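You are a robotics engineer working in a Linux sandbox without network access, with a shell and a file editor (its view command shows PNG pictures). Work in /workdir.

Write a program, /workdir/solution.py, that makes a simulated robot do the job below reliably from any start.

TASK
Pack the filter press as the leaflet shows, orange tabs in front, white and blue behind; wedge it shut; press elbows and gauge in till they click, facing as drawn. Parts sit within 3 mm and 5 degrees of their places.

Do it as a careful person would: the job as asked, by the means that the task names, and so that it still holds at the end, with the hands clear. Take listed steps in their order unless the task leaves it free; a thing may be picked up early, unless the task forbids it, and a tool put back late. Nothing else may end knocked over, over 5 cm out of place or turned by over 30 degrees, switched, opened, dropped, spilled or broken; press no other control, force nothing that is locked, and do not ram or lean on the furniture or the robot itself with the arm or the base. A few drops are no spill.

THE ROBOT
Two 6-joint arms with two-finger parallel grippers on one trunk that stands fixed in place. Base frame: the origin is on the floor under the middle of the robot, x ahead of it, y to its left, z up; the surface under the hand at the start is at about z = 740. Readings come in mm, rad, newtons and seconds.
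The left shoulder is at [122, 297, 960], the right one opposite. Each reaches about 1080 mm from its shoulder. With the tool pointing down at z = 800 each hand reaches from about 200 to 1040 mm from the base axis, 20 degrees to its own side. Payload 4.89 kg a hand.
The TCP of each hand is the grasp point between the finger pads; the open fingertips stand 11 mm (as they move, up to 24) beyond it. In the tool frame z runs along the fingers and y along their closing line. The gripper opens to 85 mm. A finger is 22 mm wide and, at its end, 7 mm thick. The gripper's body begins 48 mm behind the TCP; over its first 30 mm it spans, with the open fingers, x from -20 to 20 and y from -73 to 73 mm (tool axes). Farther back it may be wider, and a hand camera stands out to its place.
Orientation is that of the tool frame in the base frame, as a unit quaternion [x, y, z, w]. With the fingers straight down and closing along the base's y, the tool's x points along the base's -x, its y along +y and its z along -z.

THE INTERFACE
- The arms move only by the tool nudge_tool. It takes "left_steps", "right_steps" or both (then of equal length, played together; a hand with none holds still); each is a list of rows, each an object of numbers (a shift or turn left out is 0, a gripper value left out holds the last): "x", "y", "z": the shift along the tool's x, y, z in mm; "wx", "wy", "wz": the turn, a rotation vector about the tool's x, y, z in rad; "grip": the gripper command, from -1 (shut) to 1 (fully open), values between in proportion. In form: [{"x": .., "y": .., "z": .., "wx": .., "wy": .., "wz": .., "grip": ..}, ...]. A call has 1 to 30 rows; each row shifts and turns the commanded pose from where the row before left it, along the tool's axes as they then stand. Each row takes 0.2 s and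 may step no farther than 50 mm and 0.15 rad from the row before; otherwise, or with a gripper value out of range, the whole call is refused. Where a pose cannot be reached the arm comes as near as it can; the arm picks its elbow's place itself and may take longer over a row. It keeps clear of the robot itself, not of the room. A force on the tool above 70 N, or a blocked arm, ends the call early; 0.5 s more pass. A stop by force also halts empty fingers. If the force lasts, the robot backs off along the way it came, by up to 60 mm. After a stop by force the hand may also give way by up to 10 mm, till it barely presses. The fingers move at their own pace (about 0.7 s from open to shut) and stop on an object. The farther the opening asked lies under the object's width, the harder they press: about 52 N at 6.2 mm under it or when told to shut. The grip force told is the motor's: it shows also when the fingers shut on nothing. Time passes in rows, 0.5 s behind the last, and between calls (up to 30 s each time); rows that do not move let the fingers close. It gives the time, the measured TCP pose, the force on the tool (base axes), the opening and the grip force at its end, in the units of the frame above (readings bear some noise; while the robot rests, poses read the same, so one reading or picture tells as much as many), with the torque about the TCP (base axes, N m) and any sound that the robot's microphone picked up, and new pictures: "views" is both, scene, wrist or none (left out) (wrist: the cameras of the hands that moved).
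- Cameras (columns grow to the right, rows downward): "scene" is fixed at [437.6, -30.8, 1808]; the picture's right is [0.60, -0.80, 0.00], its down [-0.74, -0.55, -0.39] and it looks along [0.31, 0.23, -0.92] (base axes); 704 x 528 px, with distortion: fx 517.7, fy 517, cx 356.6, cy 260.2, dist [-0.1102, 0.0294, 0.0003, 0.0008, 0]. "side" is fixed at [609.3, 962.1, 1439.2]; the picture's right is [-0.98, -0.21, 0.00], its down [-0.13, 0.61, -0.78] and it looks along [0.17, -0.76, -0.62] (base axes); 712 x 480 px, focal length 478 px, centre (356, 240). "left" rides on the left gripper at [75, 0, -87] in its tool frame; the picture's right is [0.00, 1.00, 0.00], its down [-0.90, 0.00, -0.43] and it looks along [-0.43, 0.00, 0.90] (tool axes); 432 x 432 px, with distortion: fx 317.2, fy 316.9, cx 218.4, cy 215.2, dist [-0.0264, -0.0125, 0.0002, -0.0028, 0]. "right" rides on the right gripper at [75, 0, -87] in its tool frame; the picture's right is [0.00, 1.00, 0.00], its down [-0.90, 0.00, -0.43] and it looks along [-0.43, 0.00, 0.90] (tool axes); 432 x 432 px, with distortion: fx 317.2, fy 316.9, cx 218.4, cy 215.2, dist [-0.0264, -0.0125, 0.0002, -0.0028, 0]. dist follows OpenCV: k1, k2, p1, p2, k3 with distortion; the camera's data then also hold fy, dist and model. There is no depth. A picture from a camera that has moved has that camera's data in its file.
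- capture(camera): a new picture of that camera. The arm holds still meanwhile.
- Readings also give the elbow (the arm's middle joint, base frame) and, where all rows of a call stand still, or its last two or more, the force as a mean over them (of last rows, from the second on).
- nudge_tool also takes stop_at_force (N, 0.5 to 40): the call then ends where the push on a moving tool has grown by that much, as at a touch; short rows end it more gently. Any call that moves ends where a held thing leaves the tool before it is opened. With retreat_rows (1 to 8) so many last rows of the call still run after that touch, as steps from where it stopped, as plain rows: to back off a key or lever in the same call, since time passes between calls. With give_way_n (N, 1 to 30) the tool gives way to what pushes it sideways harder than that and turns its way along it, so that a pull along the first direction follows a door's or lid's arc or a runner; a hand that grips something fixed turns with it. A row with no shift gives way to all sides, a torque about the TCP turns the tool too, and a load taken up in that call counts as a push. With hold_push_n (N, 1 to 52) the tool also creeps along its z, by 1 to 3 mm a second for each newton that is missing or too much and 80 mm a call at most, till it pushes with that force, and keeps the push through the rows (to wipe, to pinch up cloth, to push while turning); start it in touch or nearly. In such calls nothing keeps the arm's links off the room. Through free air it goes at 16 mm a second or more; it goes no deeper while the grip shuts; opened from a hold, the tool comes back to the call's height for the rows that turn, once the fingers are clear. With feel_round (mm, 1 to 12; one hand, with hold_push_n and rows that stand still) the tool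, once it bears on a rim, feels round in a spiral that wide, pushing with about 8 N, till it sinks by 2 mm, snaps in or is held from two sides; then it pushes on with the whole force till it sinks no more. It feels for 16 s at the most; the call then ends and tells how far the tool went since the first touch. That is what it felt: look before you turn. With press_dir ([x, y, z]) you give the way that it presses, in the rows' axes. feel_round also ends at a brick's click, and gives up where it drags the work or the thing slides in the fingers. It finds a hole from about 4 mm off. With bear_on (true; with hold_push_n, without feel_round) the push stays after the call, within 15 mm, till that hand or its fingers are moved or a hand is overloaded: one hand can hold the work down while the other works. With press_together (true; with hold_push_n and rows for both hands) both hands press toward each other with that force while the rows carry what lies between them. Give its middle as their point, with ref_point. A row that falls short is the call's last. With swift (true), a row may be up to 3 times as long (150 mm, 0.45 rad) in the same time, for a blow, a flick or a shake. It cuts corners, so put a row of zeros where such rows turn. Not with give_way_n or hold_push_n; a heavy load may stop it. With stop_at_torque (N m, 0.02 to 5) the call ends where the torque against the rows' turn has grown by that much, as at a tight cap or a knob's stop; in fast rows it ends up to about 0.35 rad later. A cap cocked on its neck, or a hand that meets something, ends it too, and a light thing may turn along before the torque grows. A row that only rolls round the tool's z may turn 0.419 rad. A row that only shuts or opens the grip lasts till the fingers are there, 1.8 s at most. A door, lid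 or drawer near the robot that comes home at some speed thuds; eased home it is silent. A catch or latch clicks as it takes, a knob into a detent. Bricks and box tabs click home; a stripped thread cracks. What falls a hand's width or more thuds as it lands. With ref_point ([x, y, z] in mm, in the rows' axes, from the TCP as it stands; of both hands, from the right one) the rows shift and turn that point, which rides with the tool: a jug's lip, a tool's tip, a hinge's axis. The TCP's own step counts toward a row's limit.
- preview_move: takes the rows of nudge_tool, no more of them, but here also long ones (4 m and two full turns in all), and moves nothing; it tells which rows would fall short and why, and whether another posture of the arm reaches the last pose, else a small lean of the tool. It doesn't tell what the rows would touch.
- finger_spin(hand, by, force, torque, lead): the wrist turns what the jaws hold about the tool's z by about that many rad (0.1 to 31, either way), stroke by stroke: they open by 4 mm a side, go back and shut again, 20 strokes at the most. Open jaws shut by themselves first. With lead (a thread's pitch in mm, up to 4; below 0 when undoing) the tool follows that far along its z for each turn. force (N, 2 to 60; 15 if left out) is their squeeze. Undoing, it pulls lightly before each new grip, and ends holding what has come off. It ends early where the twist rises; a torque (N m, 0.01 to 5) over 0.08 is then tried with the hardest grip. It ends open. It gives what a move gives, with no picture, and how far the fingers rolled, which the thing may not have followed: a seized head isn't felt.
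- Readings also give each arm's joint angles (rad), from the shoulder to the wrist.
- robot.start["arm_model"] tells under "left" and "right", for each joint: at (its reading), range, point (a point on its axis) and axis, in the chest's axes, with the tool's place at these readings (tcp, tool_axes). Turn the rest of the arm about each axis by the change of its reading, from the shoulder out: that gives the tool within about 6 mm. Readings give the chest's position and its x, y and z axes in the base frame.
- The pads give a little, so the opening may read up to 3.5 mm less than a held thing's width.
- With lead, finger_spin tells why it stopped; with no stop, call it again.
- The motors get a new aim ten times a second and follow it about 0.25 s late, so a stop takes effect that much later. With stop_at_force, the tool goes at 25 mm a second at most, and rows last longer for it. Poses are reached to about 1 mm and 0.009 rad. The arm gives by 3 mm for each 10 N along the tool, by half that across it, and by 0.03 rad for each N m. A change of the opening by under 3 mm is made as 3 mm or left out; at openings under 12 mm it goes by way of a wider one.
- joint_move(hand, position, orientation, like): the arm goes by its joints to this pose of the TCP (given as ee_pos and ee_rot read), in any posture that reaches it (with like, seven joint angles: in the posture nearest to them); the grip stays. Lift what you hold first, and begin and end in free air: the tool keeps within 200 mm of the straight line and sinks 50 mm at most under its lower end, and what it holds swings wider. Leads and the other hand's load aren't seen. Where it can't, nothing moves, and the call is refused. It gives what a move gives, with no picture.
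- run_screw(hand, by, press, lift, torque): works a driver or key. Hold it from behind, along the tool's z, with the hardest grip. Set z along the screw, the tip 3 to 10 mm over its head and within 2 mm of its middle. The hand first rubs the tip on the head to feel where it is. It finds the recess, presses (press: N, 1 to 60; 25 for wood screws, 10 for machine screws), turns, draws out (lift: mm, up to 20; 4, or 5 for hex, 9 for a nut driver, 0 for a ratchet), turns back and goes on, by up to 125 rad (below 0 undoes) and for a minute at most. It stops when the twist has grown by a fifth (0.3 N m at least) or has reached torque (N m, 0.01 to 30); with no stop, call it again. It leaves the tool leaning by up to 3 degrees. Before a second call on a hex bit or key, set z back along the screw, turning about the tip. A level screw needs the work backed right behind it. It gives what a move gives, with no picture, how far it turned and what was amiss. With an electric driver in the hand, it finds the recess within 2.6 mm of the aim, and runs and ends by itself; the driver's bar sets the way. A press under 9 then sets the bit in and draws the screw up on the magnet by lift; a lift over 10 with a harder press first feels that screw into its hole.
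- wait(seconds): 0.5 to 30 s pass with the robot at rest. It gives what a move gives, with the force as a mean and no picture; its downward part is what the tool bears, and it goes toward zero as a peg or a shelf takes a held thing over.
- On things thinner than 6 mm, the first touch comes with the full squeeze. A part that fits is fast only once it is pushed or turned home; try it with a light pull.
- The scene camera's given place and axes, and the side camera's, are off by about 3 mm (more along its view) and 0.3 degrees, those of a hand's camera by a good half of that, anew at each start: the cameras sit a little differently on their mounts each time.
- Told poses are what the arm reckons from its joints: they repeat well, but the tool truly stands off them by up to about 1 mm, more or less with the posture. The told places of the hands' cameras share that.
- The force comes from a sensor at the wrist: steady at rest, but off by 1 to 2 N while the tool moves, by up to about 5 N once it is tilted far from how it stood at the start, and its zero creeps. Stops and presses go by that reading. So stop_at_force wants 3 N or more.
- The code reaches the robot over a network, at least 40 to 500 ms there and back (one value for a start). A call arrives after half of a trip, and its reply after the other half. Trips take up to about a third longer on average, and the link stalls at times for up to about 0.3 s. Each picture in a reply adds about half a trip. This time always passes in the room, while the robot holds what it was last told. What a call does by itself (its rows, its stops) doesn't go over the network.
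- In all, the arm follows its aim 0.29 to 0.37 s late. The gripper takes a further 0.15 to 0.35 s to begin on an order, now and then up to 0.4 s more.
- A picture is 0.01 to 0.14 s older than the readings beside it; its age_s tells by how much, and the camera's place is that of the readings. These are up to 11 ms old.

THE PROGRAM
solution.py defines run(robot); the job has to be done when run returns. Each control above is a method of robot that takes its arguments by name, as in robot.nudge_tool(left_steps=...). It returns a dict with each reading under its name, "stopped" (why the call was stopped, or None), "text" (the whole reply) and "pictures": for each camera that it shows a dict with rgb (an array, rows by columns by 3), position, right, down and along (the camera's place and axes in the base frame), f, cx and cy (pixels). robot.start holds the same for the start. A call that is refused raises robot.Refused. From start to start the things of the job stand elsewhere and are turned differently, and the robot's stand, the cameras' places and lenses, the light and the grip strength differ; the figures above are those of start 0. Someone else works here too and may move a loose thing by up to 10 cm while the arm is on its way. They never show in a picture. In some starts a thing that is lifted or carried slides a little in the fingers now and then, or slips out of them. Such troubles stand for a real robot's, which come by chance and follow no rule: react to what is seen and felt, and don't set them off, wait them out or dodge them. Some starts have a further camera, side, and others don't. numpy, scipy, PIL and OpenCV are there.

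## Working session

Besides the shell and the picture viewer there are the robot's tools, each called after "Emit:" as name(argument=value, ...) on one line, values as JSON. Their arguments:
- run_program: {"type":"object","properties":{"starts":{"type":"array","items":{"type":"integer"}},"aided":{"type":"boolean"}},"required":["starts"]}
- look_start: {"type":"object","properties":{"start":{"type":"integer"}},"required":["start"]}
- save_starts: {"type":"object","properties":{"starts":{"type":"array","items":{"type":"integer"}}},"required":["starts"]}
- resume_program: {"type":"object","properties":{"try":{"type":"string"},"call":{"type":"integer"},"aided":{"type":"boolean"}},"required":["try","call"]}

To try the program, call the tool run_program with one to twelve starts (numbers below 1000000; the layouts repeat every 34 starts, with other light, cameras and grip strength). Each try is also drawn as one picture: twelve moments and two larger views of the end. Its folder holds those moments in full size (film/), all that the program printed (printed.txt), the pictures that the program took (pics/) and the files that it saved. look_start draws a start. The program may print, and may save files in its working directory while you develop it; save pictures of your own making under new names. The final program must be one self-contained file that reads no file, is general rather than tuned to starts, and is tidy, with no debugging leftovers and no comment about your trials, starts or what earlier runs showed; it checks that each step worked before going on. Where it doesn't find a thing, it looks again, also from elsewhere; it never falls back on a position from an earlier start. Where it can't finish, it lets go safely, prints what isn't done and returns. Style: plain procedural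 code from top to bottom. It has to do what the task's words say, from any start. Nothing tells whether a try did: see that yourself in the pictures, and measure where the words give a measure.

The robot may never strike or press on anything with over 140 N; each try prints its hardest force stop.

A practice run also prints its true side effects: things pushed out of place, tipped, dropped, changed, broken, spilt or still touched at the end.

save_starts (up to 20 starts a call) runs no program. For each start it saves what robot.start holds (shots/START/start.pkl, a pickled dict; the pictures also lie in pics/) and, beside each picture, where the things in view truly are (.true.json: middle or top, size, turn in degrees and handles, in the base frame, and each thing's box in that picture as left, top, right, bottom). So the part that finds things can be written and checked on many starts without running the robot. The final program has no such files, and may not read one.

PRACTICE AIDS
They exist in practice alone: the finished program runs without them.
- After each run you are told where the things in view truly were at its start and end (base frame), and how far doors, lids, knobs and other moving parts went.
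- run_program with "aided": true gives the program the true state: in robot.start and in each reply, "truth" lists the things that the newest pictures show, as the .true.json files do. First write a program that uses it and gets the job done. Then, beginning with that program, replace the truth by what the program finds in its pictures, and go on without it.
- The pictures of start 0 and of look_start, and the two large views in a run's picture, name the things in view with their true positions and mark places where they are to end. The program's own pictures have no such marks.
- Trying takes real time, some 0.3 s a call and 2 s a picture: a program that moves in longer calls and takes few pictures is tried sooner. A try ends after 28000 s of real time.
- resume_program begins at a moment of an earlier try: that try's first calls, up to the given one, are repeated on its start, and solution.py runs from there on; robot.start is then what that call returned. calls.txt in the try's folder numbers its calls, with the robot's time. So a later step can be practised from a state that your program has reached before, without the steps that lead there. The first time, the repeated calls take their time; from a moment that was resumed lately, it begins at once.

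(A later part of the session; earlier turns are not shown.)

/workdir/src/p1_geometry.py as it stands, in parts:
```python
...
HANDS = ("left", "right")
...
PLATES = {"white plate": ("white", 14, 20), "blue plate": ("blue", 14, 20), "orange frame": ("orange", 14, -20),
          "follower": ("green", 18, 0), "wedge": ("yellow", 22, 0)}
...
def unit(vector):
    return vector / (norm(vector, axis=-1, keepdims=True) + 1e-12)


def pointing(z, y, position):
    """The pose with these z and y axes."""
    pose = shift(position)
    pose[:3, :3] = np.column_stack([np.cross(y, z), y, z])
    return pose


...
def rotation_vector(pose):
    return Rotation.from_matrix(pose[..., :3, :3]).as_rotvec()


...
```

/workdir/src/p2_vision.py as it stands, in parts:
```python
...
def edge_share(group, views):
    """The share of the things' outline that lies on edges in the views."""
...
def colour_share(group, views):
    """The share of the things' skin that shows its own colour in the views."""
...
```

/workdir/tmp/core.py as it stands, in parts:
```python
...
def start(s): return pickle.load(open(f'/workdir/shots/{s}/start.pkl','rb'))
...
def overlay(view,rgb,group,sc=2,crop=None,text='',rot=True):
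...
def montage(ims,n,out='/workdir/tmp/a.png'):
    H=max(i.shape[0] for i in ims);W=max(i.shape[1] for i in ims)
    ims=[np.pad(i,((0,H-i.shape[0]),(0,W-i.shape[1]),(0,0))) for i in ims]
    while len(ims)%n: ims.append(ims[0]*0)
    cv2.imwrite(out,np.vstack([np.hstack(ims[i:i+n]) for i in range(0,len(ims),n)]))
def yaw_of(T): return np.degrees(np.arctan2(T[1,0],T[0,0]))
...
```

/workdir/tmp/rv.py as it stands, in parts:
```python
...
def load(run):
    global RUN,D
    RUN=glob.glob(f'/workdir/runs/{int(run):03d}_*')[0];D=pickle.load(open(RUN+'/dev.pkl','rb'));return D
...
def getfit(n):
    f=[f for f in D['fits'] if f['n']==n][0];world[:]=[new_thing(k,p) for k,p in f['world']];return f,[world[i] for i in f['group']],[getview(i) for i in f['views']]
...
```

```bash
cd /workdir && python3 - <<'EOF'
import pickle
D=pickle.load(open('runs/009_start0/dev.pkl','rb'))
print(len(D['truth']),list(D['truth'].values())[3][:1])
last={}
for c,t in D['truth'].items():
    t=t['things'] if isinstance(t,dict) else t
    print(c,[(x['name'].split()[0][:3],*[int(v) for v in x['centre'][:2]]) for x in t if x['centre'][1]<10]) if c<75 and any(x['centre'][1]<10 for x in t) else 0
EOF
tail -1 runs/009_start0/log.txt; python3 tmp/rv.py 9 69 70 72 73 120 121 34
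```

```text
137 [{'name': 'filter press stand', 'centre': [650.0, 129.0, 793.0], 'size': [310.0, 115.0, 106.0], 'yaw': 85.0, 'tilt': 0, 'foot_top_z': [740.0, 846.0]}]
1 [('whi', 855, -152), ('blu', 855, -190), ('whi', 856, -114), ('blu', 857, -76), ('whi', 858, 0), ('blu', 858, -38), ('clo', 854, -228)]
2 [('whi', 855, -152), ('blu', 855, -190), ('whi', 856, -114), ('blu', 857, -76), ('whi', 858, 0), ('blu', 858, -38), ('clo', 854, -228)]
3 [('whi', 855, -152), ('blu', 855, -190), ('whi', 856, -114), ('blu', 857, -76), ('whi', 858, 0), ('blu', 858, -38), ('clo', 854, -228)]
4 [('whi', 855, -152), ('blu', 855, -190), ('whi', 856, -114), ('blu', 857, -76), ('whi', 858, 0), ('blu', 858, -38), ('clo', 854, -228)]
5 [('whi', 855, -152), ('blu', 855, -190), ('whi', 856, -114), ('blu', 857, -76), ('whi', 858, 0), ('blu', 858, -38), ('clo', 854, -228)]
6 [('whi', 855, -152), ('blu', 855, -190), ('whi', 856, -114), ('blu', 857, -76), ('whi', 858, 0), ('blu', 858, -38), ('clo', 854, -228)]
7 [('whi', 855, -152), ('blu', 855, -190), ('whi', 856, -114), ('blu', 857, -76), ('whi', 858, 0), ('blu', 858, -38), ('clo', 854, -228)]
8 [('whi', 855, -152), ('blu', 855, -190), ('whi', 856, -114), ('blu', 857, -76), ('whi', 858, 0), ('blu', 858, -38), ('clo', 854, -228)]
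9 [('whi', 855, -152), ('blu', 855, -190), ('whi', 856, -114), ('blu', 857, -76), ('whi', 858, 0), ('blu', 858, -38), ('clo', 854, -228)]
10 [('whi', 855, -152), ('blu', 855, -190), ('whi', 856, -114), ('blu', 857, -76), ('whi', 858, 0), ('blu', 858, -38), ('clo', 854, -228)]
11 [('whi', 855, -152), ('blu', 855, -190), ('whi', 856, -114), ('blu', 857, -76), ('whi', 858, 0), ('blu', 858, -38), ('clo', 854, -228)]
12 [('whi', 855, -152), ('blu', 855, -190), ('whi', 856, -114), ('blu', 857, -76), ('whi', 858, 0), ('blu', 858, -38), ('clo', 854, -228)]
13 [('whi', 855, -152), ('blu', 855, -190), ('whi', 856, -114), ('blu', 857, -76), ('whi', 858, 0), ('blu', 858, -38), ('clo', 854, -228)]
14 [('whi', 855, -152), ('blu', 855, -190), ('whi', 856, -114), ('blu', 857, -76), ('whi', 858, 0), ('blu', 858, -38), ('clo', 854, -228)]
15 [('whi', 855, -152), ('blu', 855, -190), ('whi', 856, -114), ('blu', 857, -76), ('whi', 858, 0), ('blu', 858, -38), ('clo', 854, -228)]
16 [('whi', 855, -152), ('blu', 855, -190), ('whi', 856, -114), ('blu', 857, -76), ('whi', 858, 0), ('blu', 858, -38), ('clo', 854, -228)]
17 [('whi', 855, -152), ('blu', 855, -190), ('whi', 856, -114), ('blu', 857, -76), ('whi', 858, 0), ('blu', 858, -38), ('clo', 854, -228)]
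18 [('whi', 855, -152), ('blu', 855, -190), ('whi', 856, -114), ('blu', 857, -76), ('whi', 858, 0), ('blu', 858, -38), ('clo', 854, -228)]
19 [('whi', 855, -152), ('blu', 855, -190), ('whi', 856, -114), ('blu', 857, -76), ('whi', 858, 0), ('blu', 858, -38), ('clo', 854, -228)]
20 [('whi', 855, -152), ('blu', 855, -190), ('whi', 856, -114), ('blu', 857, -76), ('whi', 858, 0), ('blu', 858, -38), ('clo', 854, -228)]
21 [('whi', 855, -152), ('blu', 855, -190), ('whi', 856, -114), ('blu', 857, -76), ('whi', 858, 0), ('blu', 858, -38), ('clo', 854, -228)]
22 [('whi', 855, -152), ('blu', 855, -190), ('whi', 856, -114), ('blu', 857, -76), ('whi', 858, 0), ('blu', 858, -38), ('clo', 854, -228)]
23 [('whi', 855, -152), ('blu', 855, -190), ('whi', 856, -114), ('blu', 857, -76), ('whi', 858, 0), ('blu', 858, -38), ('clo', 854, -228)]
24 [('whi', 855, -152), ('blu', 855, -190), ('whi', 856, -114), ('blu', 857, -76), ('whi', 858, 0), ('blu', 858, -38), ('clo', 854, -228)]
25 [('whi', 855, -152), ('blu', 855, -190), ('whi', 856, -114), ('blu', 857, -76), ('whi', 858, 0), ('blu', 858, -38), ('clo', 854, -228)]
26 [('whi', 855, -152), ('blu', 855, -190), ('whi', 856, -114), ('blu', 857, -76), ('whi', 858, 0), ('blu', 858, -38), ('clo', 854, -228)]
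27 [('whi', 855, -152), ('blu', 855, -190), ('whi', 856, -114), ('blu', 857, -76), ('whi', 858, 0), ('blu', 858, -38), ('clo', 854, -228)]
28 [('whi', 855, -152), ('blu', 855, -190), ('whi', 856, -114), ('blu', 857, -76), ('whi', 858, 0), ('blu', 858, -38), ('clo', 854, -228)]
29 [('whi', 855, -152), ('blu', 855, -190), ('whi', 856, -114), ('blu', 857, -76), ('whi', 858, 0), ('blu', 858, -38), ('clo', 854, -228)]
30 [('whi', 855, -152), ('blu', 855, -190), ('whi', 856, -114), ('blu', 857, -76), ('whi', 858, 0), ('blu', 858, -38), ('clo', 854, -228)]
31 [('whi', 855, -152), ('blu', 855, -190), ('whi', 856, -114), ('blu', 857, -76), ('whi', 858, 0), ('blu', 858, -38), ('clo', 854, -228)]
32 [('whi', 855, -152), ('blu', 855, -190), ('whi', 856, -114), ('blu', 857, -76), ('whi', 858, 0), ('blu', 858, -38), ('clo', 854, -228)]
33 [('whi', 855, -152), ('blu', 855, -190), ('whi', 856, -114), ('blu', 857, -76), ('whi', 858, 0), ('blu', 858, -38), ('clo', 854, -228)]
34 [('whi', 855, -152), ('blu', 855, -190), ('whi', 856, -114), ('blu', 857, -76), ('whi', 858, 0), ('blu', 858, -38), ('clo', 854, -228)]
35 [('whi', 855, -152), ('blu', 855, -190), ('whi', 856, -114), ('blu', 857, -76), ('whi', 858, 0), ('blu', 858, -38), ('clo', 854, -228)]
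36 [('whi', 855, -152), ('blu', 855, -190), ('whi', 856, -114), ('blu', 857, -76), ('whi', 858, 0), ('blu', 858, -38), ('clo', 854, -228)]
37 [('whi', 855, -152), ('blu', 855, -190), ('whi', 856, -114), ('blu', 857, -76), ('whi', 858, 0), ('blu', 858, -38), ('clo', 854, -228)]
38 [('whi', 856, -152), ('blu', 856, -190), ('whi', 858, -114), ('blu', 858, -76), ('whi', 860, 0), ('blu', 859, -38), ('clo', 855, -228)]
39 [('whi', 856, -152), ('blu', 856, -190), ('whi', 858, -113), ('blu', 858, -76), ('whi', 860, 0), ('blu', 859, -38), ('clo', 855, -228)]
40 [('whi', 856, -152), ('blu', 856, -190), ('blu', 858, -76), ('whi', 860, 0), ('blu', 859, -38), ('clo', 855, -228)]
41 [('whi', 856, -152), ('blu', 856, -190), ('blu', 858, -76), ('whi', 860, 0), ('blu', 859, -38), ('clo', 855, -228)]
42 [('whi', 856, -152), ('blu', 856, -190), ('blu', 858, -76), ('whi', 860, 0), ('blu', 859, -38), ('clo', 855, -228)]
43 [('whi', 856, -152), ('blu', 856, -190), ('blu', 858, -76), ('whi', 860, 0), ('blu', 859, -38), ('clo', 855, -228)]
44 [('whi', 856, -152), ('blu', 856, -190), ('blu', 858, -76), ('whi', 860, 0), ('blu', 859, -38), ('clo', 855, -228)]
45 [('whi', 856, -152), ('blu', 856, -190), ('blu', 858, -76), ('whi', 860, 0), ('blu', 859, -38), ('clo', 855, -228)]
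46 [('whi', 856, -152), ('blu', 856, -190), ('blu', 858, -76), ('whi', 860, 0), ('blu', 859, -38), ('clo', 855, -228)]
47 [('whi', 856, -152), ('blu', 856, -190), ('blu', 858, -76), ('whi', 860, 0), ('blu', 859, -38), ('clo', 855, -228)]
48 [('whi', 856, -152), ('blu', 856, -190), ('blu', 858, -76), ('whi', 860, 0), ('blu', 859, -38), ('clo', 855, -228)]
49 [('whi', 856, -152), ('blu', 856, -190), ('blu', 858, -76), ('whi', 860, 0), ('blu', 859, -38), ('clo', 855, -228)]
50 [('whi', 856, -152), ('blu', 856, -190), ('blu', 858, -76), ('whi', 860, 0), ('blu', 859, -38), ('clo', 855, -228)]
51 [('whi', 856, -152), ('blu', 856, -190), ('blu', 858, -76), ('whi', 860, 0), ('blu', 859, -38), ('clo', 855, -228)]
52 [('whi', 856, -152), ('blu', 856, -190), ('blu', 858, -76), ('whi', 860, 0), ('blu', 859, -38), ('clo', 855, -228)]
53 [('whi', 856, -152), ('blu', 856, -190), ('blu', 858, -76), ('whi', 860, 0), ('blu', 859, -38), ('clo', 855, -228)]
54 [('whi', 856, -152), ('blu', 856, -190), ('blu', 858, -76), ('whi', 860, 0), ('blu', 859, -38), ('clo', 855, -228)]
55 [('whi', 856, -152), ('blu', 856, -190), ('blu', 858, -76), ('whi', 860, 0), ('blu', 859, -38), ('clo', 855, -228)]
56 [('whi', 856, -152), ('blu', 856, -190), ('blu', 858, -76), ('whi', 860, 0), ('blu', 859, -38), ('clo', 855, -228)]
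57 [('whi', 856, -152), ('blu', 856, -190), ('blu', 858, -76), ('whi', 860, 0), ('blu', 859, -38), ('clo', 855, -228)]
58 [('whi', 856, -152), ('blu', 856, -190), ('blu', 858, -76), ('whi', 860, 0), ('blu', 859, -38), ('clo', 855, -228)]
59 [('whi', 856, -152), ('blu', 856, -190), ('blu', 858, -76), ('whi', 860, 0), ('blu', 859, -38), ('clo', 855, -228)]
60 [('whi', 856, -152), ('blu', 856, -190), ('blu', 858, -76), ('whi', 860, 0), ('blu', 859, -38), ('clo', 855, -228)]
61 [('whi', 856, -152), ('blu', 856, -190), ('blu', 858, -76), ('whi', 860, 0), ('blu', 859, -38), ('clo', 855, -228)]
62 [('whi', 856, -152), ('blu', 856, -190), ('blu', 858, -76), ('whi', 860, 0), ('blu', 859, -38), ('clo', 855, -228)]
63 [('whi', 856, -152), ('blu', 856, -190), ('blu', 858, -76), ('whi', 860, 0), ('blu', 859, -38), ('clo', 855, -228)]
64 [('whi', 856, -152), ('blu', 856, -190), ('blu', 858, -76), ('whi', 860, 0), ('blu', 859, -38), ('clo', 855, -228)]
65 [('whi', 856, -152), ('blu', 856, -190), ('blu', 858, -76), ('whi', 860, 0), ('blu', 859, -38), ('clo', 855, -228)]
66 [('whi', 856, -152), ('blu', 856, -190), ('blu', 858, -76), ('whi', 860, 0), ('blu', 859, -38), ('clo', 855, -228)]
67 [('whi', 856, -152), ('blu', 856, -190), ('blu', 858, -76), ('whi', 860, 0), ('blu', 859, -38), ('clo', 855, -228)]
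68 [('whi', 856, -152), ('blu', 856, -190), ('blu', 858, -76), ('whi', 860, 0), ('blu', 859, -38), ('clo', 855, -228)]
69 [('whi', 856, -152), ('blu', 857, -189), ('blu', 858, -76), ('whi', 860, 0), ('blu', 859, -38), ('clo', 855, -228)]
70 [('whi', 856, -152), ('blu', 858, -76), ('whi', 860, 0), ('blu', 859, -38), ('clo', 855, -228)]
71 [('whi', 856, -152), ('blu', 858, -76), ('whi', 860, 0), ('blu', 859, -38), ('clo', 855, -228)]
72 [('whi', 856, -152), ('blu', 858, -76), ('whi', 860, 0), ('blu', 859, -38), ('clo', 855, -228)]
73 [('whi', 856, -152), ('blu', 858, -76), ('whi', 860, 0), ('blu', 859, -38), ('clo', 855, -228)]
74 [('whi', 856, -152), ('blu', 858, -76), ('whi', 860, 0), ('blu', 859, -38), ('clo', 855, -228)]
[137   360s   25c] end {'left': np.float64(0.99), 'right': np.float64(0.98)}Traceback (most recent call last):
  File "/workdir/tmp/rv.py", line 16, in <module>
    f,g,vs=getfit(int(a.rstrip('w')));small=g[0]['kind'] in('gauge','red elbow','blue elbow') and a[-1]!='w'
           ~~~~~~^^^^^^^^^^^^^^^^^^^^
  File "/workdir/tmp/rv.py", line 10, in getfit
    f=[f for f in D['fits'] if f['n']==n][0];world[:]=[new_thing(k,p) for k,p in f['world']];return f,[world[i] for i in f['group']],[getview(i) for i in f['views']]
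                                                                                                                                      ~~~~~~~^^^
  File "/workdir/tmp/rv.py", line 7, in getview
    m=D['views'][i];f=[f for k in (i,i+1) for f in glob.glob(f"{RUN}/pics/{k:03d}_{m['camera']}.png")][0];rgb=cv2.imread(f)[...,::-1]
                      ~~~~~~~~~~~~~~~~~~~~~~~~~~~~~~~~~~~~~~~~~~~~~~~~~~~~~~~~~~~~~~~~~~~~~~~~~~~~~~~~^^^
IndexError: list index out of range
```

View /workdir/tmp/a.png

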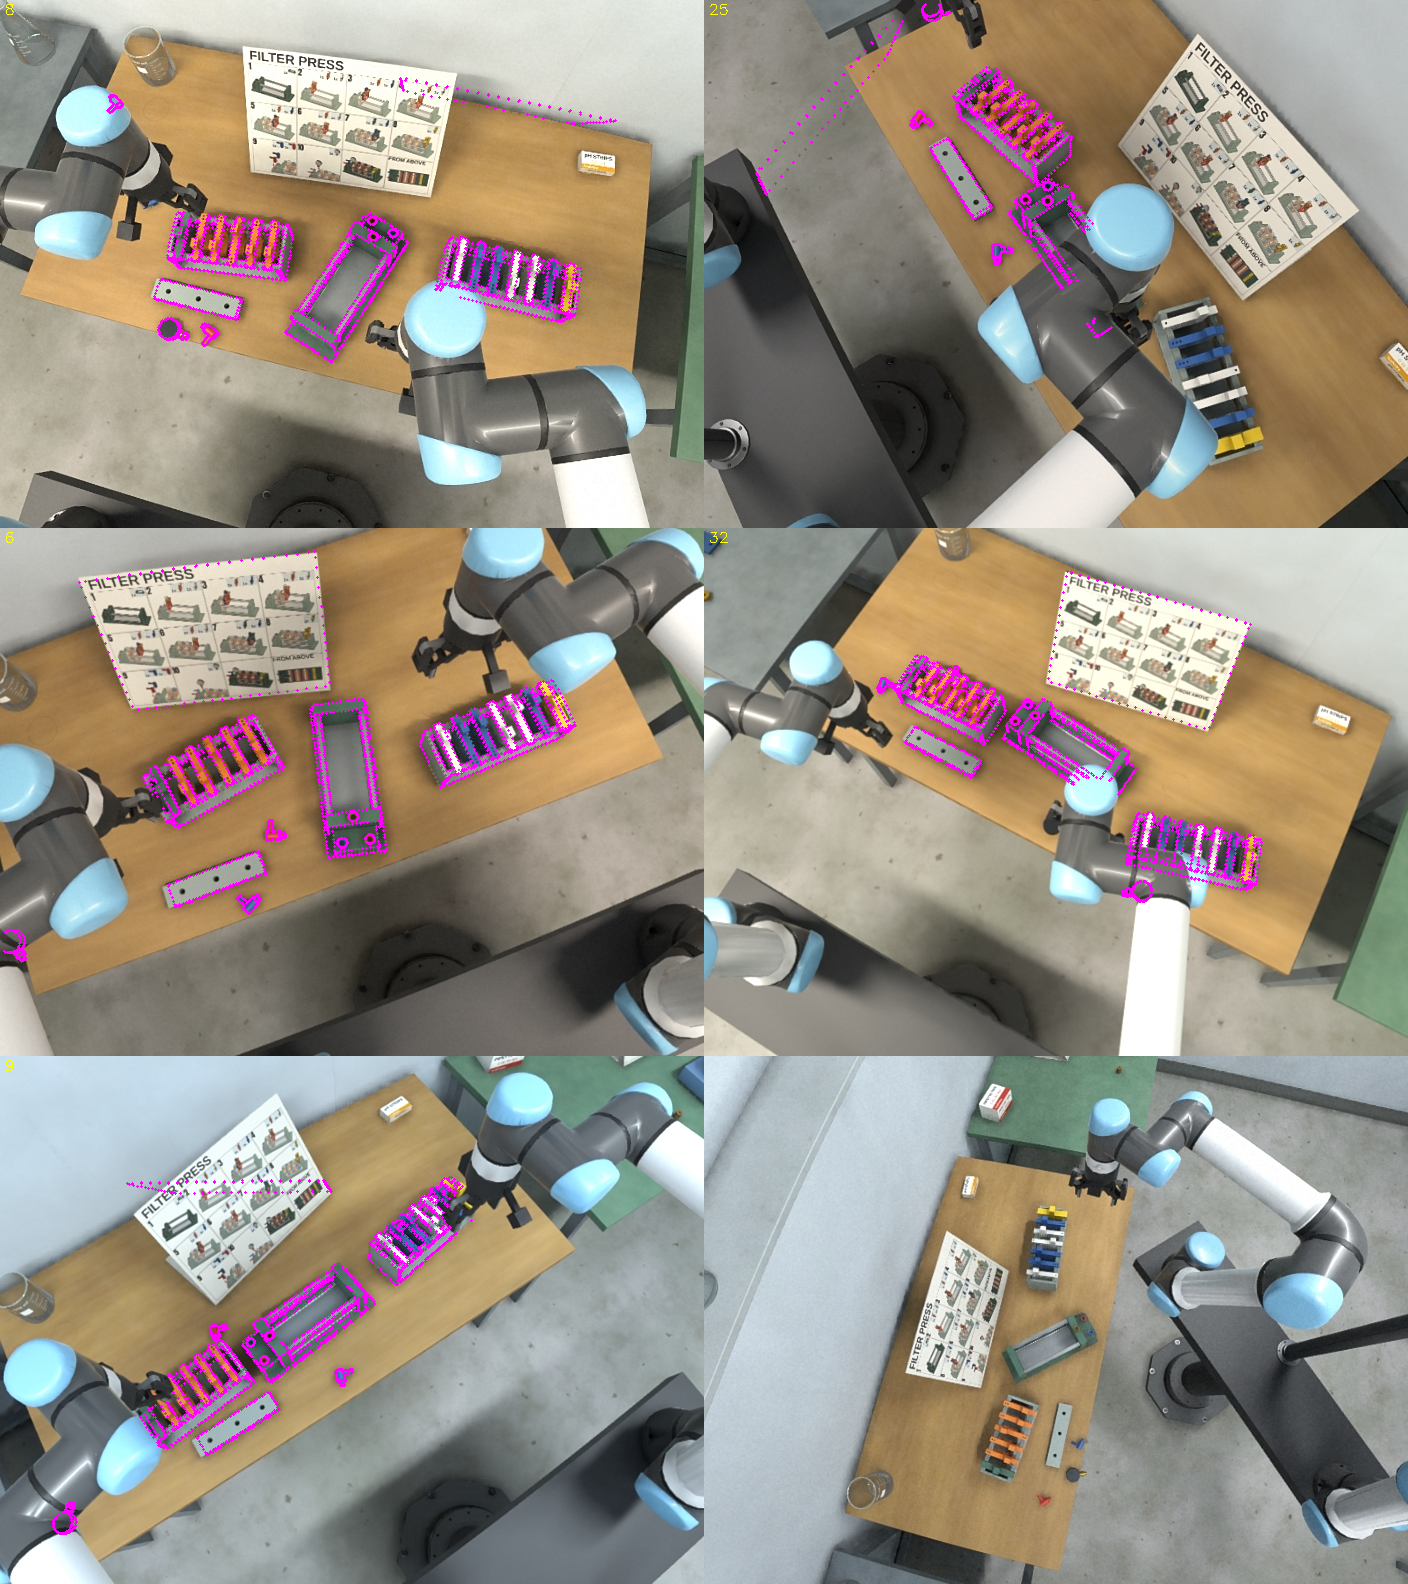

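```bash
cd /workdir && ls runs/009_start0/pics | tr '\n' ' ' | cut -c1-1500; ls runs/009_start0; grep -n capture runs/009_start0/calls.txt | head -12 | tr '\n' ';'
```

```text
000_left.json 000_left.png 000_right.json 000_right.png 000_scene.json 000_scene.png 000_side.json 000_side.png 004_scene.json 004_scene.png 007_left.json 007_left.png 009_left.json 009_left.png 012_left.json 012_left.png 016_left.json 016_left.png 019_right.json 019_right.png 021_right.json 021_right.png 024_left.json 024_left.png 027_left.json 027_left.png 032_right.json 032_right.png 034_left.json 034_left.png 038_left.json 038_left.png 040_left.json 040_left.png 043_left.json 043_left.png 047_right.json 047_right.png 055_right.json 055_right.png 063_right.json 063_right.png 067_left.json 067_left.png 074_left.json 074_left.png 082_left.json 082_left.png 086_right.json 086_right.png 094_right.json 094_right.png 101_right.json 101_right.png 105_left.json 105_left.png 112_left.json 112_left.png 119_left.json 119_left.png 123_right.json 123_right.png 130_right.json 130_right.png 136_right.json 136_right.png 140_left.json 140_left.png 147_left.json 147_left.png 149_left.json 149_left.png 151_left.json 151_left.png 153_left.json 153_left.png 155_left.json 155_left.png 158_left.json 158_left.png 160_left.json 160_left.png 162_left.json 162_left.png 164_left.json 164_left.png 166_left.json 166_left.png 168_left.json 168_left.png 
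calls.txt
dev.pkl
film
film.png
log.txt
pics
printed.txt
solution.py
3:3 9.2 s capture;5:5 19.3 s capture;7:7 22.6 s capture;9:9 29.2 s capture;12:12 37.8 s capture;14:14 44.8 s capture;16:16 48.2 s capture;18:18 53.3 s capture;20:20 58.3 s capture;23:23 69.9 s capture;25:25 74.2 s capture;28:28 83.2 s capture;
```

```bash
cd /workdir && python3 - <<'EOF'
p='tmp/rv.py';s=open(p).read()
s=s.replace('''f=[f for k in (i,i+1) for f in glob.glob(f"{RUN}/pics/{k:03d}_{m['camera']}.png")][0];''','''f=sorted(glob.glob(RUN+'/pics/*.png'),key=lambda f:int(os.path.basename(f).split('_')[0]))[-len(D['views']):][list(D['views']).index(i)];''')
open(p,'w').write(s)
EOF
python3 tmp/rv.py 9 69 70 72 73 120 121 34
```

```text
(no output)
```

View /workdir/tmp/a.png

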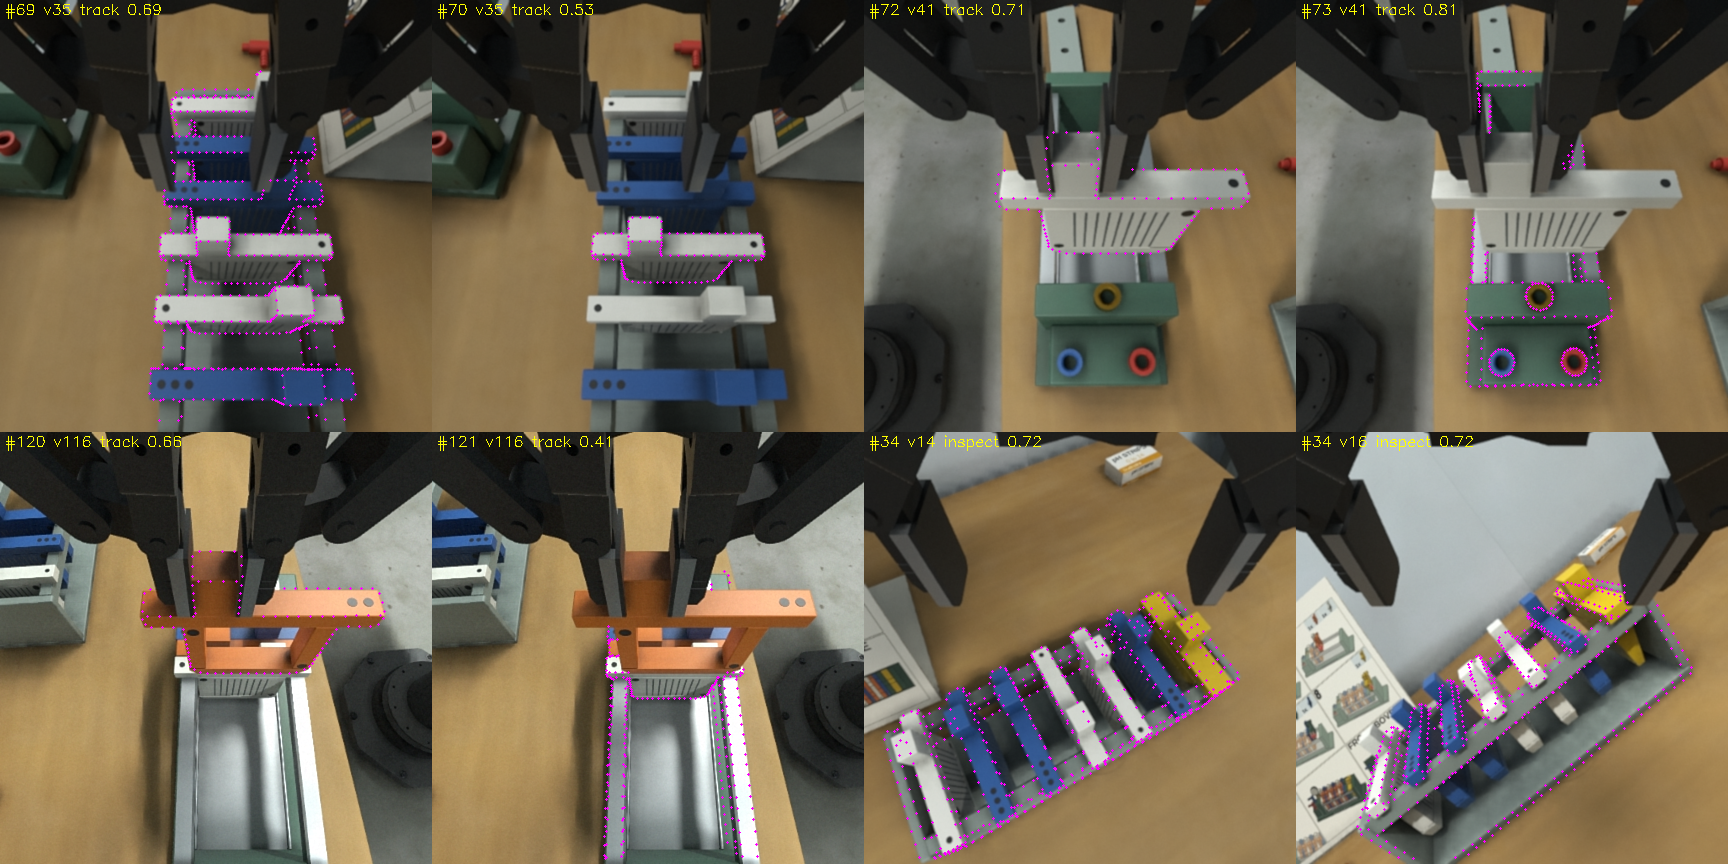

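```bash
cd /workdir && cat > tmp/q1.py <<'EOF'
exec(open('/workdir/tmp/rv.py').read())
load(9)
fs=sorted(glob.glob(RUN+'/pics/*.json'))[-len(D['views']):]
for (i,m),f in zip(D['views'].items(),fs):
    if m['camera']=='scene' or i>62: continue
    j=json.load(open(f));j=j.get('camera',j)
    T=m['tools'][m['camera']];C=inv(T)@m['pose'];N=inv(T)@pointing(j['along'],j['down'],j['position'])
    print(i,m['camera'],C[:3,3],N[:3,3],np.degrees(rotation_vector(inv(N)@C)),N[:3,2].round(4).tolist(),j.get('age_s'))
print(j)
EOF
python3 tmp/q1.py
```

```text
5 left [ 76.71   0.88 -87.69] [ 75.07  -0.01 -87.3 ] [-0.  0.  0.] [-0.431, -0.0005, 0.9023] 0.121
7 left [ 76.77   1.   -87.74] [ 75.13   0.11 -87.34] [-0.  0.  0.] [-0.4318, 0.0005, 0.902] 0.097
9 left [ 76.86   0.96 -87.93] [ 75.22   0.08 -87.53] [-0.  0.  0.] [-0.43, 0.0006, 0.9029] 0.103
12 left [ 76.56   1.02 -87.42] [ 74.92   0.14 -87.03] [-0.  0.  0.] [-0.4323, 0.0006, 0.9017] 0.102
14 right [ 72.91   0.47 -86.98] [ 73.86   0.85 -87.03] [-0.  0.  0.] [-0.4302, 0.0009, 0.9027] 0.097
16 right [ 73.55   0.25 -86.04] [ 74.5    0.64 -86.08] [-0.  0.  0.] [-0.4315, 0.0005, 0.9022] 0.117
18 left [ 76.53   1.05 -87.79] [ 74.89   0.17 -87.39] [-0.  0.  0.] [-0.4306, 0.0024, 0.9026] 0.104
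20 left [ 76.61   1.16 -87.94] [ 74.97   0.28 -87.53] [-0.  0.  0.] [-0.4278, 0.0016, 0.9039] 0.12
23 right [ 74.61  -0.85 -86.4 ] [ 75.56  -0.46 -86.44] [-0.  0.  0.] [-0.4301, -0.0015, 0.9028] 0.097
25 left [ 76.66   0.93 -87.5 ] [ 75.02   0.04 -87.09] [-0.  0.  0.] [-0.43, 0.0028, 0.9029] 0.124
28 left [ 77.06   1.02 -87.99] [ 75.41   0.13 -87.59] [-0.  0.  0.] [-0.4315, -0.0005, 0.9021] 0.123
30 left [ 76.83   1.1  -87.93] [ 75.2    0.21 -87.53] [-0.  0.  0.] [-0.4285, -0.0006, 0.9034] 0.106
32 left [ 76.82   1.04 -87.75] [ 75.18   0.16 -87.35] [-0.  0.  0.] [-0.4292, 0.0018, 0.9032] 0.126
35 right [ 74.19  -1.8  -87.04] [ 75.14  -1.41 -87.09] [-0.  0.  0.] [-0.4317, -0.0018, 0.9021] 0.101
41 right [ 74.04  -1.95 -86.95] [ 74.99  -1.56 -86.99] [-0.  0.  0.] [-0.4305, -0.0, 0.9026] 0.119
47 right [ 74.24  -1.6  -87.01] [ 75.19  -1.22 -87.05] [-0.  0.  0.] [-0.4317, -0.0014, 0.9021] 0.1
50 left [ 77.3    0.99 -87.54] [ 75.66   0.1  -87.14] [-0.  0.  0.] [-0.4322, -0.0009, 0.9019] 0.107
56 left [ 76.4    1.1  -87.69] [ 74.76   0.22 -87.29] [-0.  0.  0.] [-0.4301, 0.0016, 0.9028] 0.111
62 left [ 76.43   1.08 -87.9 ] [ 74.79   0.19 -87.5 ] [-0.  0.  0.] [-0.4294, 0.0023, 0.9031] 0.123
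{'position': [671.3, 135.5, 1013.2], 'right': [0.9966, -0.0828, -0.0036], 'down': [-0.0735, -0.9025, 0.4245], 'along': [-0.0384, -0.4228, -0.9054], 'f': 317.2, 'cx': 218.4, 'cy': 215.2, 'fy': 316.9, 'dist': [-0.0264, -0.0125, 0.0002, -0.0028, 0], 'model': 'radial', 'age_s': 0.123}
```

```bash
cd /workdir && cat > tmp/q1.py <<'EOF'
exec(open('/workdir/tmp/rv.py').read())
load(9)
fs=sorted(glob.glob(RUN+'/pics/*.json'))[-len(D['views']):]
NOM=pointing(unit(np.array([-.4309,0,.9024])),np.array([-.9024,0,-.4309]),(75,0,-87))
for h in HANDS:
  for (i,m),f in zip(D['views'].items(),fs):
    if m['camera']!=h or i>112: continue
    j=json.load(open(f));T=m['tools'][h];P=pointing(j['along'],j['down'],j['position']);Q=T@NOM
    w=np.degrees(rotation_vector(P@inv(Q)))
    print(i,h,T[:3,3].round(),'yaw',round(yaw_of(T)),'base',(P-Q)[:3,3],w,'tool',w@T[:3,:3])
st=start(0);print(st['left_ee_rot'],st['right_ee_rot'],st['right_ee_pos'],st['pictures']['right']['position'],st['pictures']['right']['along'])
EOF
python3 tmp/q1.py
```

```text
5 left [706.  90. 999.] yaw -149 base [ 0.02 -0.08  0.29] [-0.03 -0.02  0.  ] tool [ 0.03 -0.01  0.  ]
7 left [ 592.  156. 1000.] yaw -179 base [-0.22  0.16  0.27] [ 0.03 -0.05  0.02] tool [-0.03 -0.05 -0.  ]
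9 left [725. 478. 964.] yaw 0 base [ 0.04 -0.09  0.57] [-0.03 -0.06  0.02] tool [-0.02  0.06 -0.03]
12 left [655. 472. 915.] yaw 138 base [0.07 0.07 0.13] [-0.01 -0.09 -0.01] tool [-0.03 -0.09 -0.01]
18 left [648. 387. 911.] yaw 150 base [0.18 0.09 0.39] [ 0.11 -0.04  0.08] tool [-0.11  0.02 -0.08]
20 left [840. 160. 844.] yaw 32 base [-0.05 -0.2   0.56] [ 0.01 -0.21  0.06] tool [-0.08  0.2  -0.04]
25 left [656. 511. 855.] yaw 90 base [0.04 0.02 0.09] [ 0.06 -0.17  0.02] tool [-0.17  0.06 -0.02]
28 left [590. 561. 830.] yaw -63 base [-0.25 -0.5   0.48] [ 0.03 -0.02  0.05] tool [ 0.04 -0.04 -0.03]
30 left [522. 396. 853.] yaw -31 base [-0.1  -0.27  0.53] [-0.04 -0.14 -0.03] tool [0.03 0.14 0.02]
32 left [589. 385. 867.] yaw 0 base [ 0.28 -0.16  0.27] [-0.08 -0.11  0.07] tool [-0.09  0.11 -0.04]
50 left [775. 547. 929.] yaw -92 base [-0.12 -0.66  0.14] [ 0.07 -0.14  0.17] tool [ 0.14 -0.08 -0.17]
56 left [667.  67. 972.] yaw 86 base [ 0.2  -0.25  0.29] [ 0.05 -0.04  0.13] tool [-0.04  0.05 -0.13]
62 left [664.  62. 925.] yaw 85 base [ 0.18 -0.23  0.5 ] [ 0.08 -0.14  0.03] tool [-0.13  0.09 -0.03]
80 left [772. 508. 927.] yaw -92 base [ 0.2  -0.48  0.17] [-0.02 -0.14  0.13] tool [ 0.14  0.01 -0.13]
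86 left [668.  96. 972.] yaw 85 base [ 0.07 -0.18  0.51] [ 0.1  -0.18 -0.03] tool [-0.17  0.12  0.02]
92 left [667.  91. 928.] yaw 85 base [ 0.27 -0.01  0.54] [ 0.07 -0.08  0.05] tool [-0.07  0.07 -0.05]
110 left [769. 432. 926.] yaw -92 base [0.05 0.18 0.87] [-0.06 -0.06  0.06] tool [ 0.07  0.05 -0.06]
14 right [ 854. -122.  990.] yaw 150 base [1.42 0.17 0.04] [0.07 0.01 0.  ] tool [-0.06  0.05 -0.  ]
16 right [ 715. -168.  920.] yaw 139 base [1.14 0.45 0.03] [ 0.03 -0.04 -0.01] tool [-0.04 -0.04  0.02]
23 right [834. 158. 837.] yaw -59 base [ 0.88 -0.11 -0.21] [ 0.02 -0.07 -0.06] tool [0.08 0.05 0.04]
35 right [ 836. -108.  928.] yaw -91 base [ 1.41 -0.16  0.09] [ 0.04 -0.14  0.05] tool [ 0.14 -0.05 -0.05]
41 right [625.  63. 972.] yaw -95 base [ 1.56 -0.13 -0.01] [-0.03 -0.03  0.07] tool [ 0.03  0.02 -0.07]
47 right [627.  55. 925.] yaw -94 base [ 1.2  -0.28  0.03] [ 0.04 -0.13  0.07] tool [ 0.12 -0.05 -0.07]
65 right [ 879. -193.  926.] yaw 89 base [ 1.43  0.43 -0.28] [ 0.08 -0.05  0.13] tool [-0.05  0.08 -0.12]
71 right [627.  85. 974.] yaw -95 base [1.29 0.05 0.51] [-0.1  -0.12  0.05] tool [ 0.12  0.09 -0.05]
77 right [628.  78. 928.] yaw -95 base [1.29 0.14 0.27] [-0.04 -0.08 -0.04] tool [0.08 0.04 0.04]
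95 right [ 876. -167.  925.] yaw 89 base [1.01 0.14 0.51] [ 0.08 -0.15  0.03] tool [-0.14  0.08 -0.05]
101 right [628. 116. 971.] yaw -95 base [ 1.63 -0.48  0.1 ] [ 0.02 -0.05  0.04] tool [ 0.05 -0.02 -0.03]
107 right [632. 122. 926.] yaw -95 base [ 1.39 -0.06 -0.36] [ 0.02 -0.04  0.08] tool [ 0.05 -0.02 -0.07]
[0.0, 1.0, 0.0, 0.0] [0.001, 1.0, 0.001, 0.0] [559.3, -34.5, 1083.2] [ 485.4  -34.5 1170.3] [ 0.43  0.   -0.9 ]
```

```bash
cd /workdir && cat > tmp/q2.py <<'EOF'
exec(open('/workdir/tmp/rv.py').read())
load(9);ims=[]
for n,c in((72,(70,150,300,130)),(120,(130,130,300,130))):
    f,g,vs=getfit(n);im=overlay(vs[0],vs[0]['rgb'],g,3);ims.append(im[c[1]*3-60:(c[1]+c[3])*3,(c[0]+0)*3:(c[0]+c[2]+30)*3])
f,g,vs=getfit(48);v=vs[1];ims.append(overlay(v,v['rgb'],g,5,180))
f,g,vs=getfit(32);v=vs[1];ims.append(overlay(v,v['rgb'],[t for t in world if t['kind'] in PLATES],3,300))
montage(ims,2)
for f in D['fits']:
    if f['n']>68 and f['n']<124:
        f,g,vs=getfit(f['n']);print(f['n'],g[0]['kind'][:9],round(edge_share(g,vs),2),round(colour_share(g,vs),2),end=' | ')
EOF
python3 tmp/q2.py
```

```text
69 plate rac 0.83 0.57 | 70 white pla 0.85 0.33 | 71 white pla 0.64 0.33 | 72 white pla 0.59 0.84 | 73 stand 0.8 0.83 | 74 bar 1.0 0.95 | 75 stand 0.76 0.86 | 76 white pla 0.95 0.85 | 77 white pla 0.47 0.8 | 78 frame rac 0.88 0.7 | 79 bar 0.94 0.75 | 80 orange fr 0.93 0.77 | 81 orange fr 0.74 0.73 | 82 orange fr 0.89 0.56 | 83 stand 0.69 0.57 | 84 plate rac 0.86 0.56 | 85 stand 0.7 0.62 | 86 orange fr 0.93 0.64 | 87 orange fr 0.76 0.58 | 88 plate rac 0.81 0.68 | 89 blue plat 0.9 0.49 | 90 blue plat 0.73 0.45 | 91 blue plat 0.53 0.54 | 92 stand 0.87 0.85 | 93 bar 1.0 0.96 | 94 stand 0.75 0.82 | 95 blue plat 0.93 0.69 | 96 blue plat 0.51 0.67 | 97 frame rac 0.84 0.77 | 98 bar 0.9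 0.72 | 99 orange fr 0.86 0.73 | 100 orange fr 0.67 0.7 | 101 orange fr 0.89 0.62 | 102 stand 0.65 0.57 | 103 plate rac 0.86 0.59 | 104 stand 0.71 0.56 | 105 orange fr 0.95 0.65 | 106 orange fr 0.75 0.6 | 107 plate rac 0.8 0.79 | 108 white pla 0.84 0.95 | 109 white pla 0.65 0.91 | 110 white pla 0.54 0.82 | 111 stand 0.86 0.84 | 112 bar 1.0 0.96 | 113 stand 0.72 0.86 | 114 white pla 0.83 0.9 | 115 white pla 0.51 0.8 | 116 frame rac 0.77 0.81 | 117 bar 0.81 0.74 | 118 orange fr 0.89 0.76 | 119 orange fr 0.68 0.75 | 120 orange fr 0.7 0.63 | 121 stand 0.66 0.26 | 122 plate rac 0.83 0.63 | 123 orange fr 0.88 0.63 | 
```

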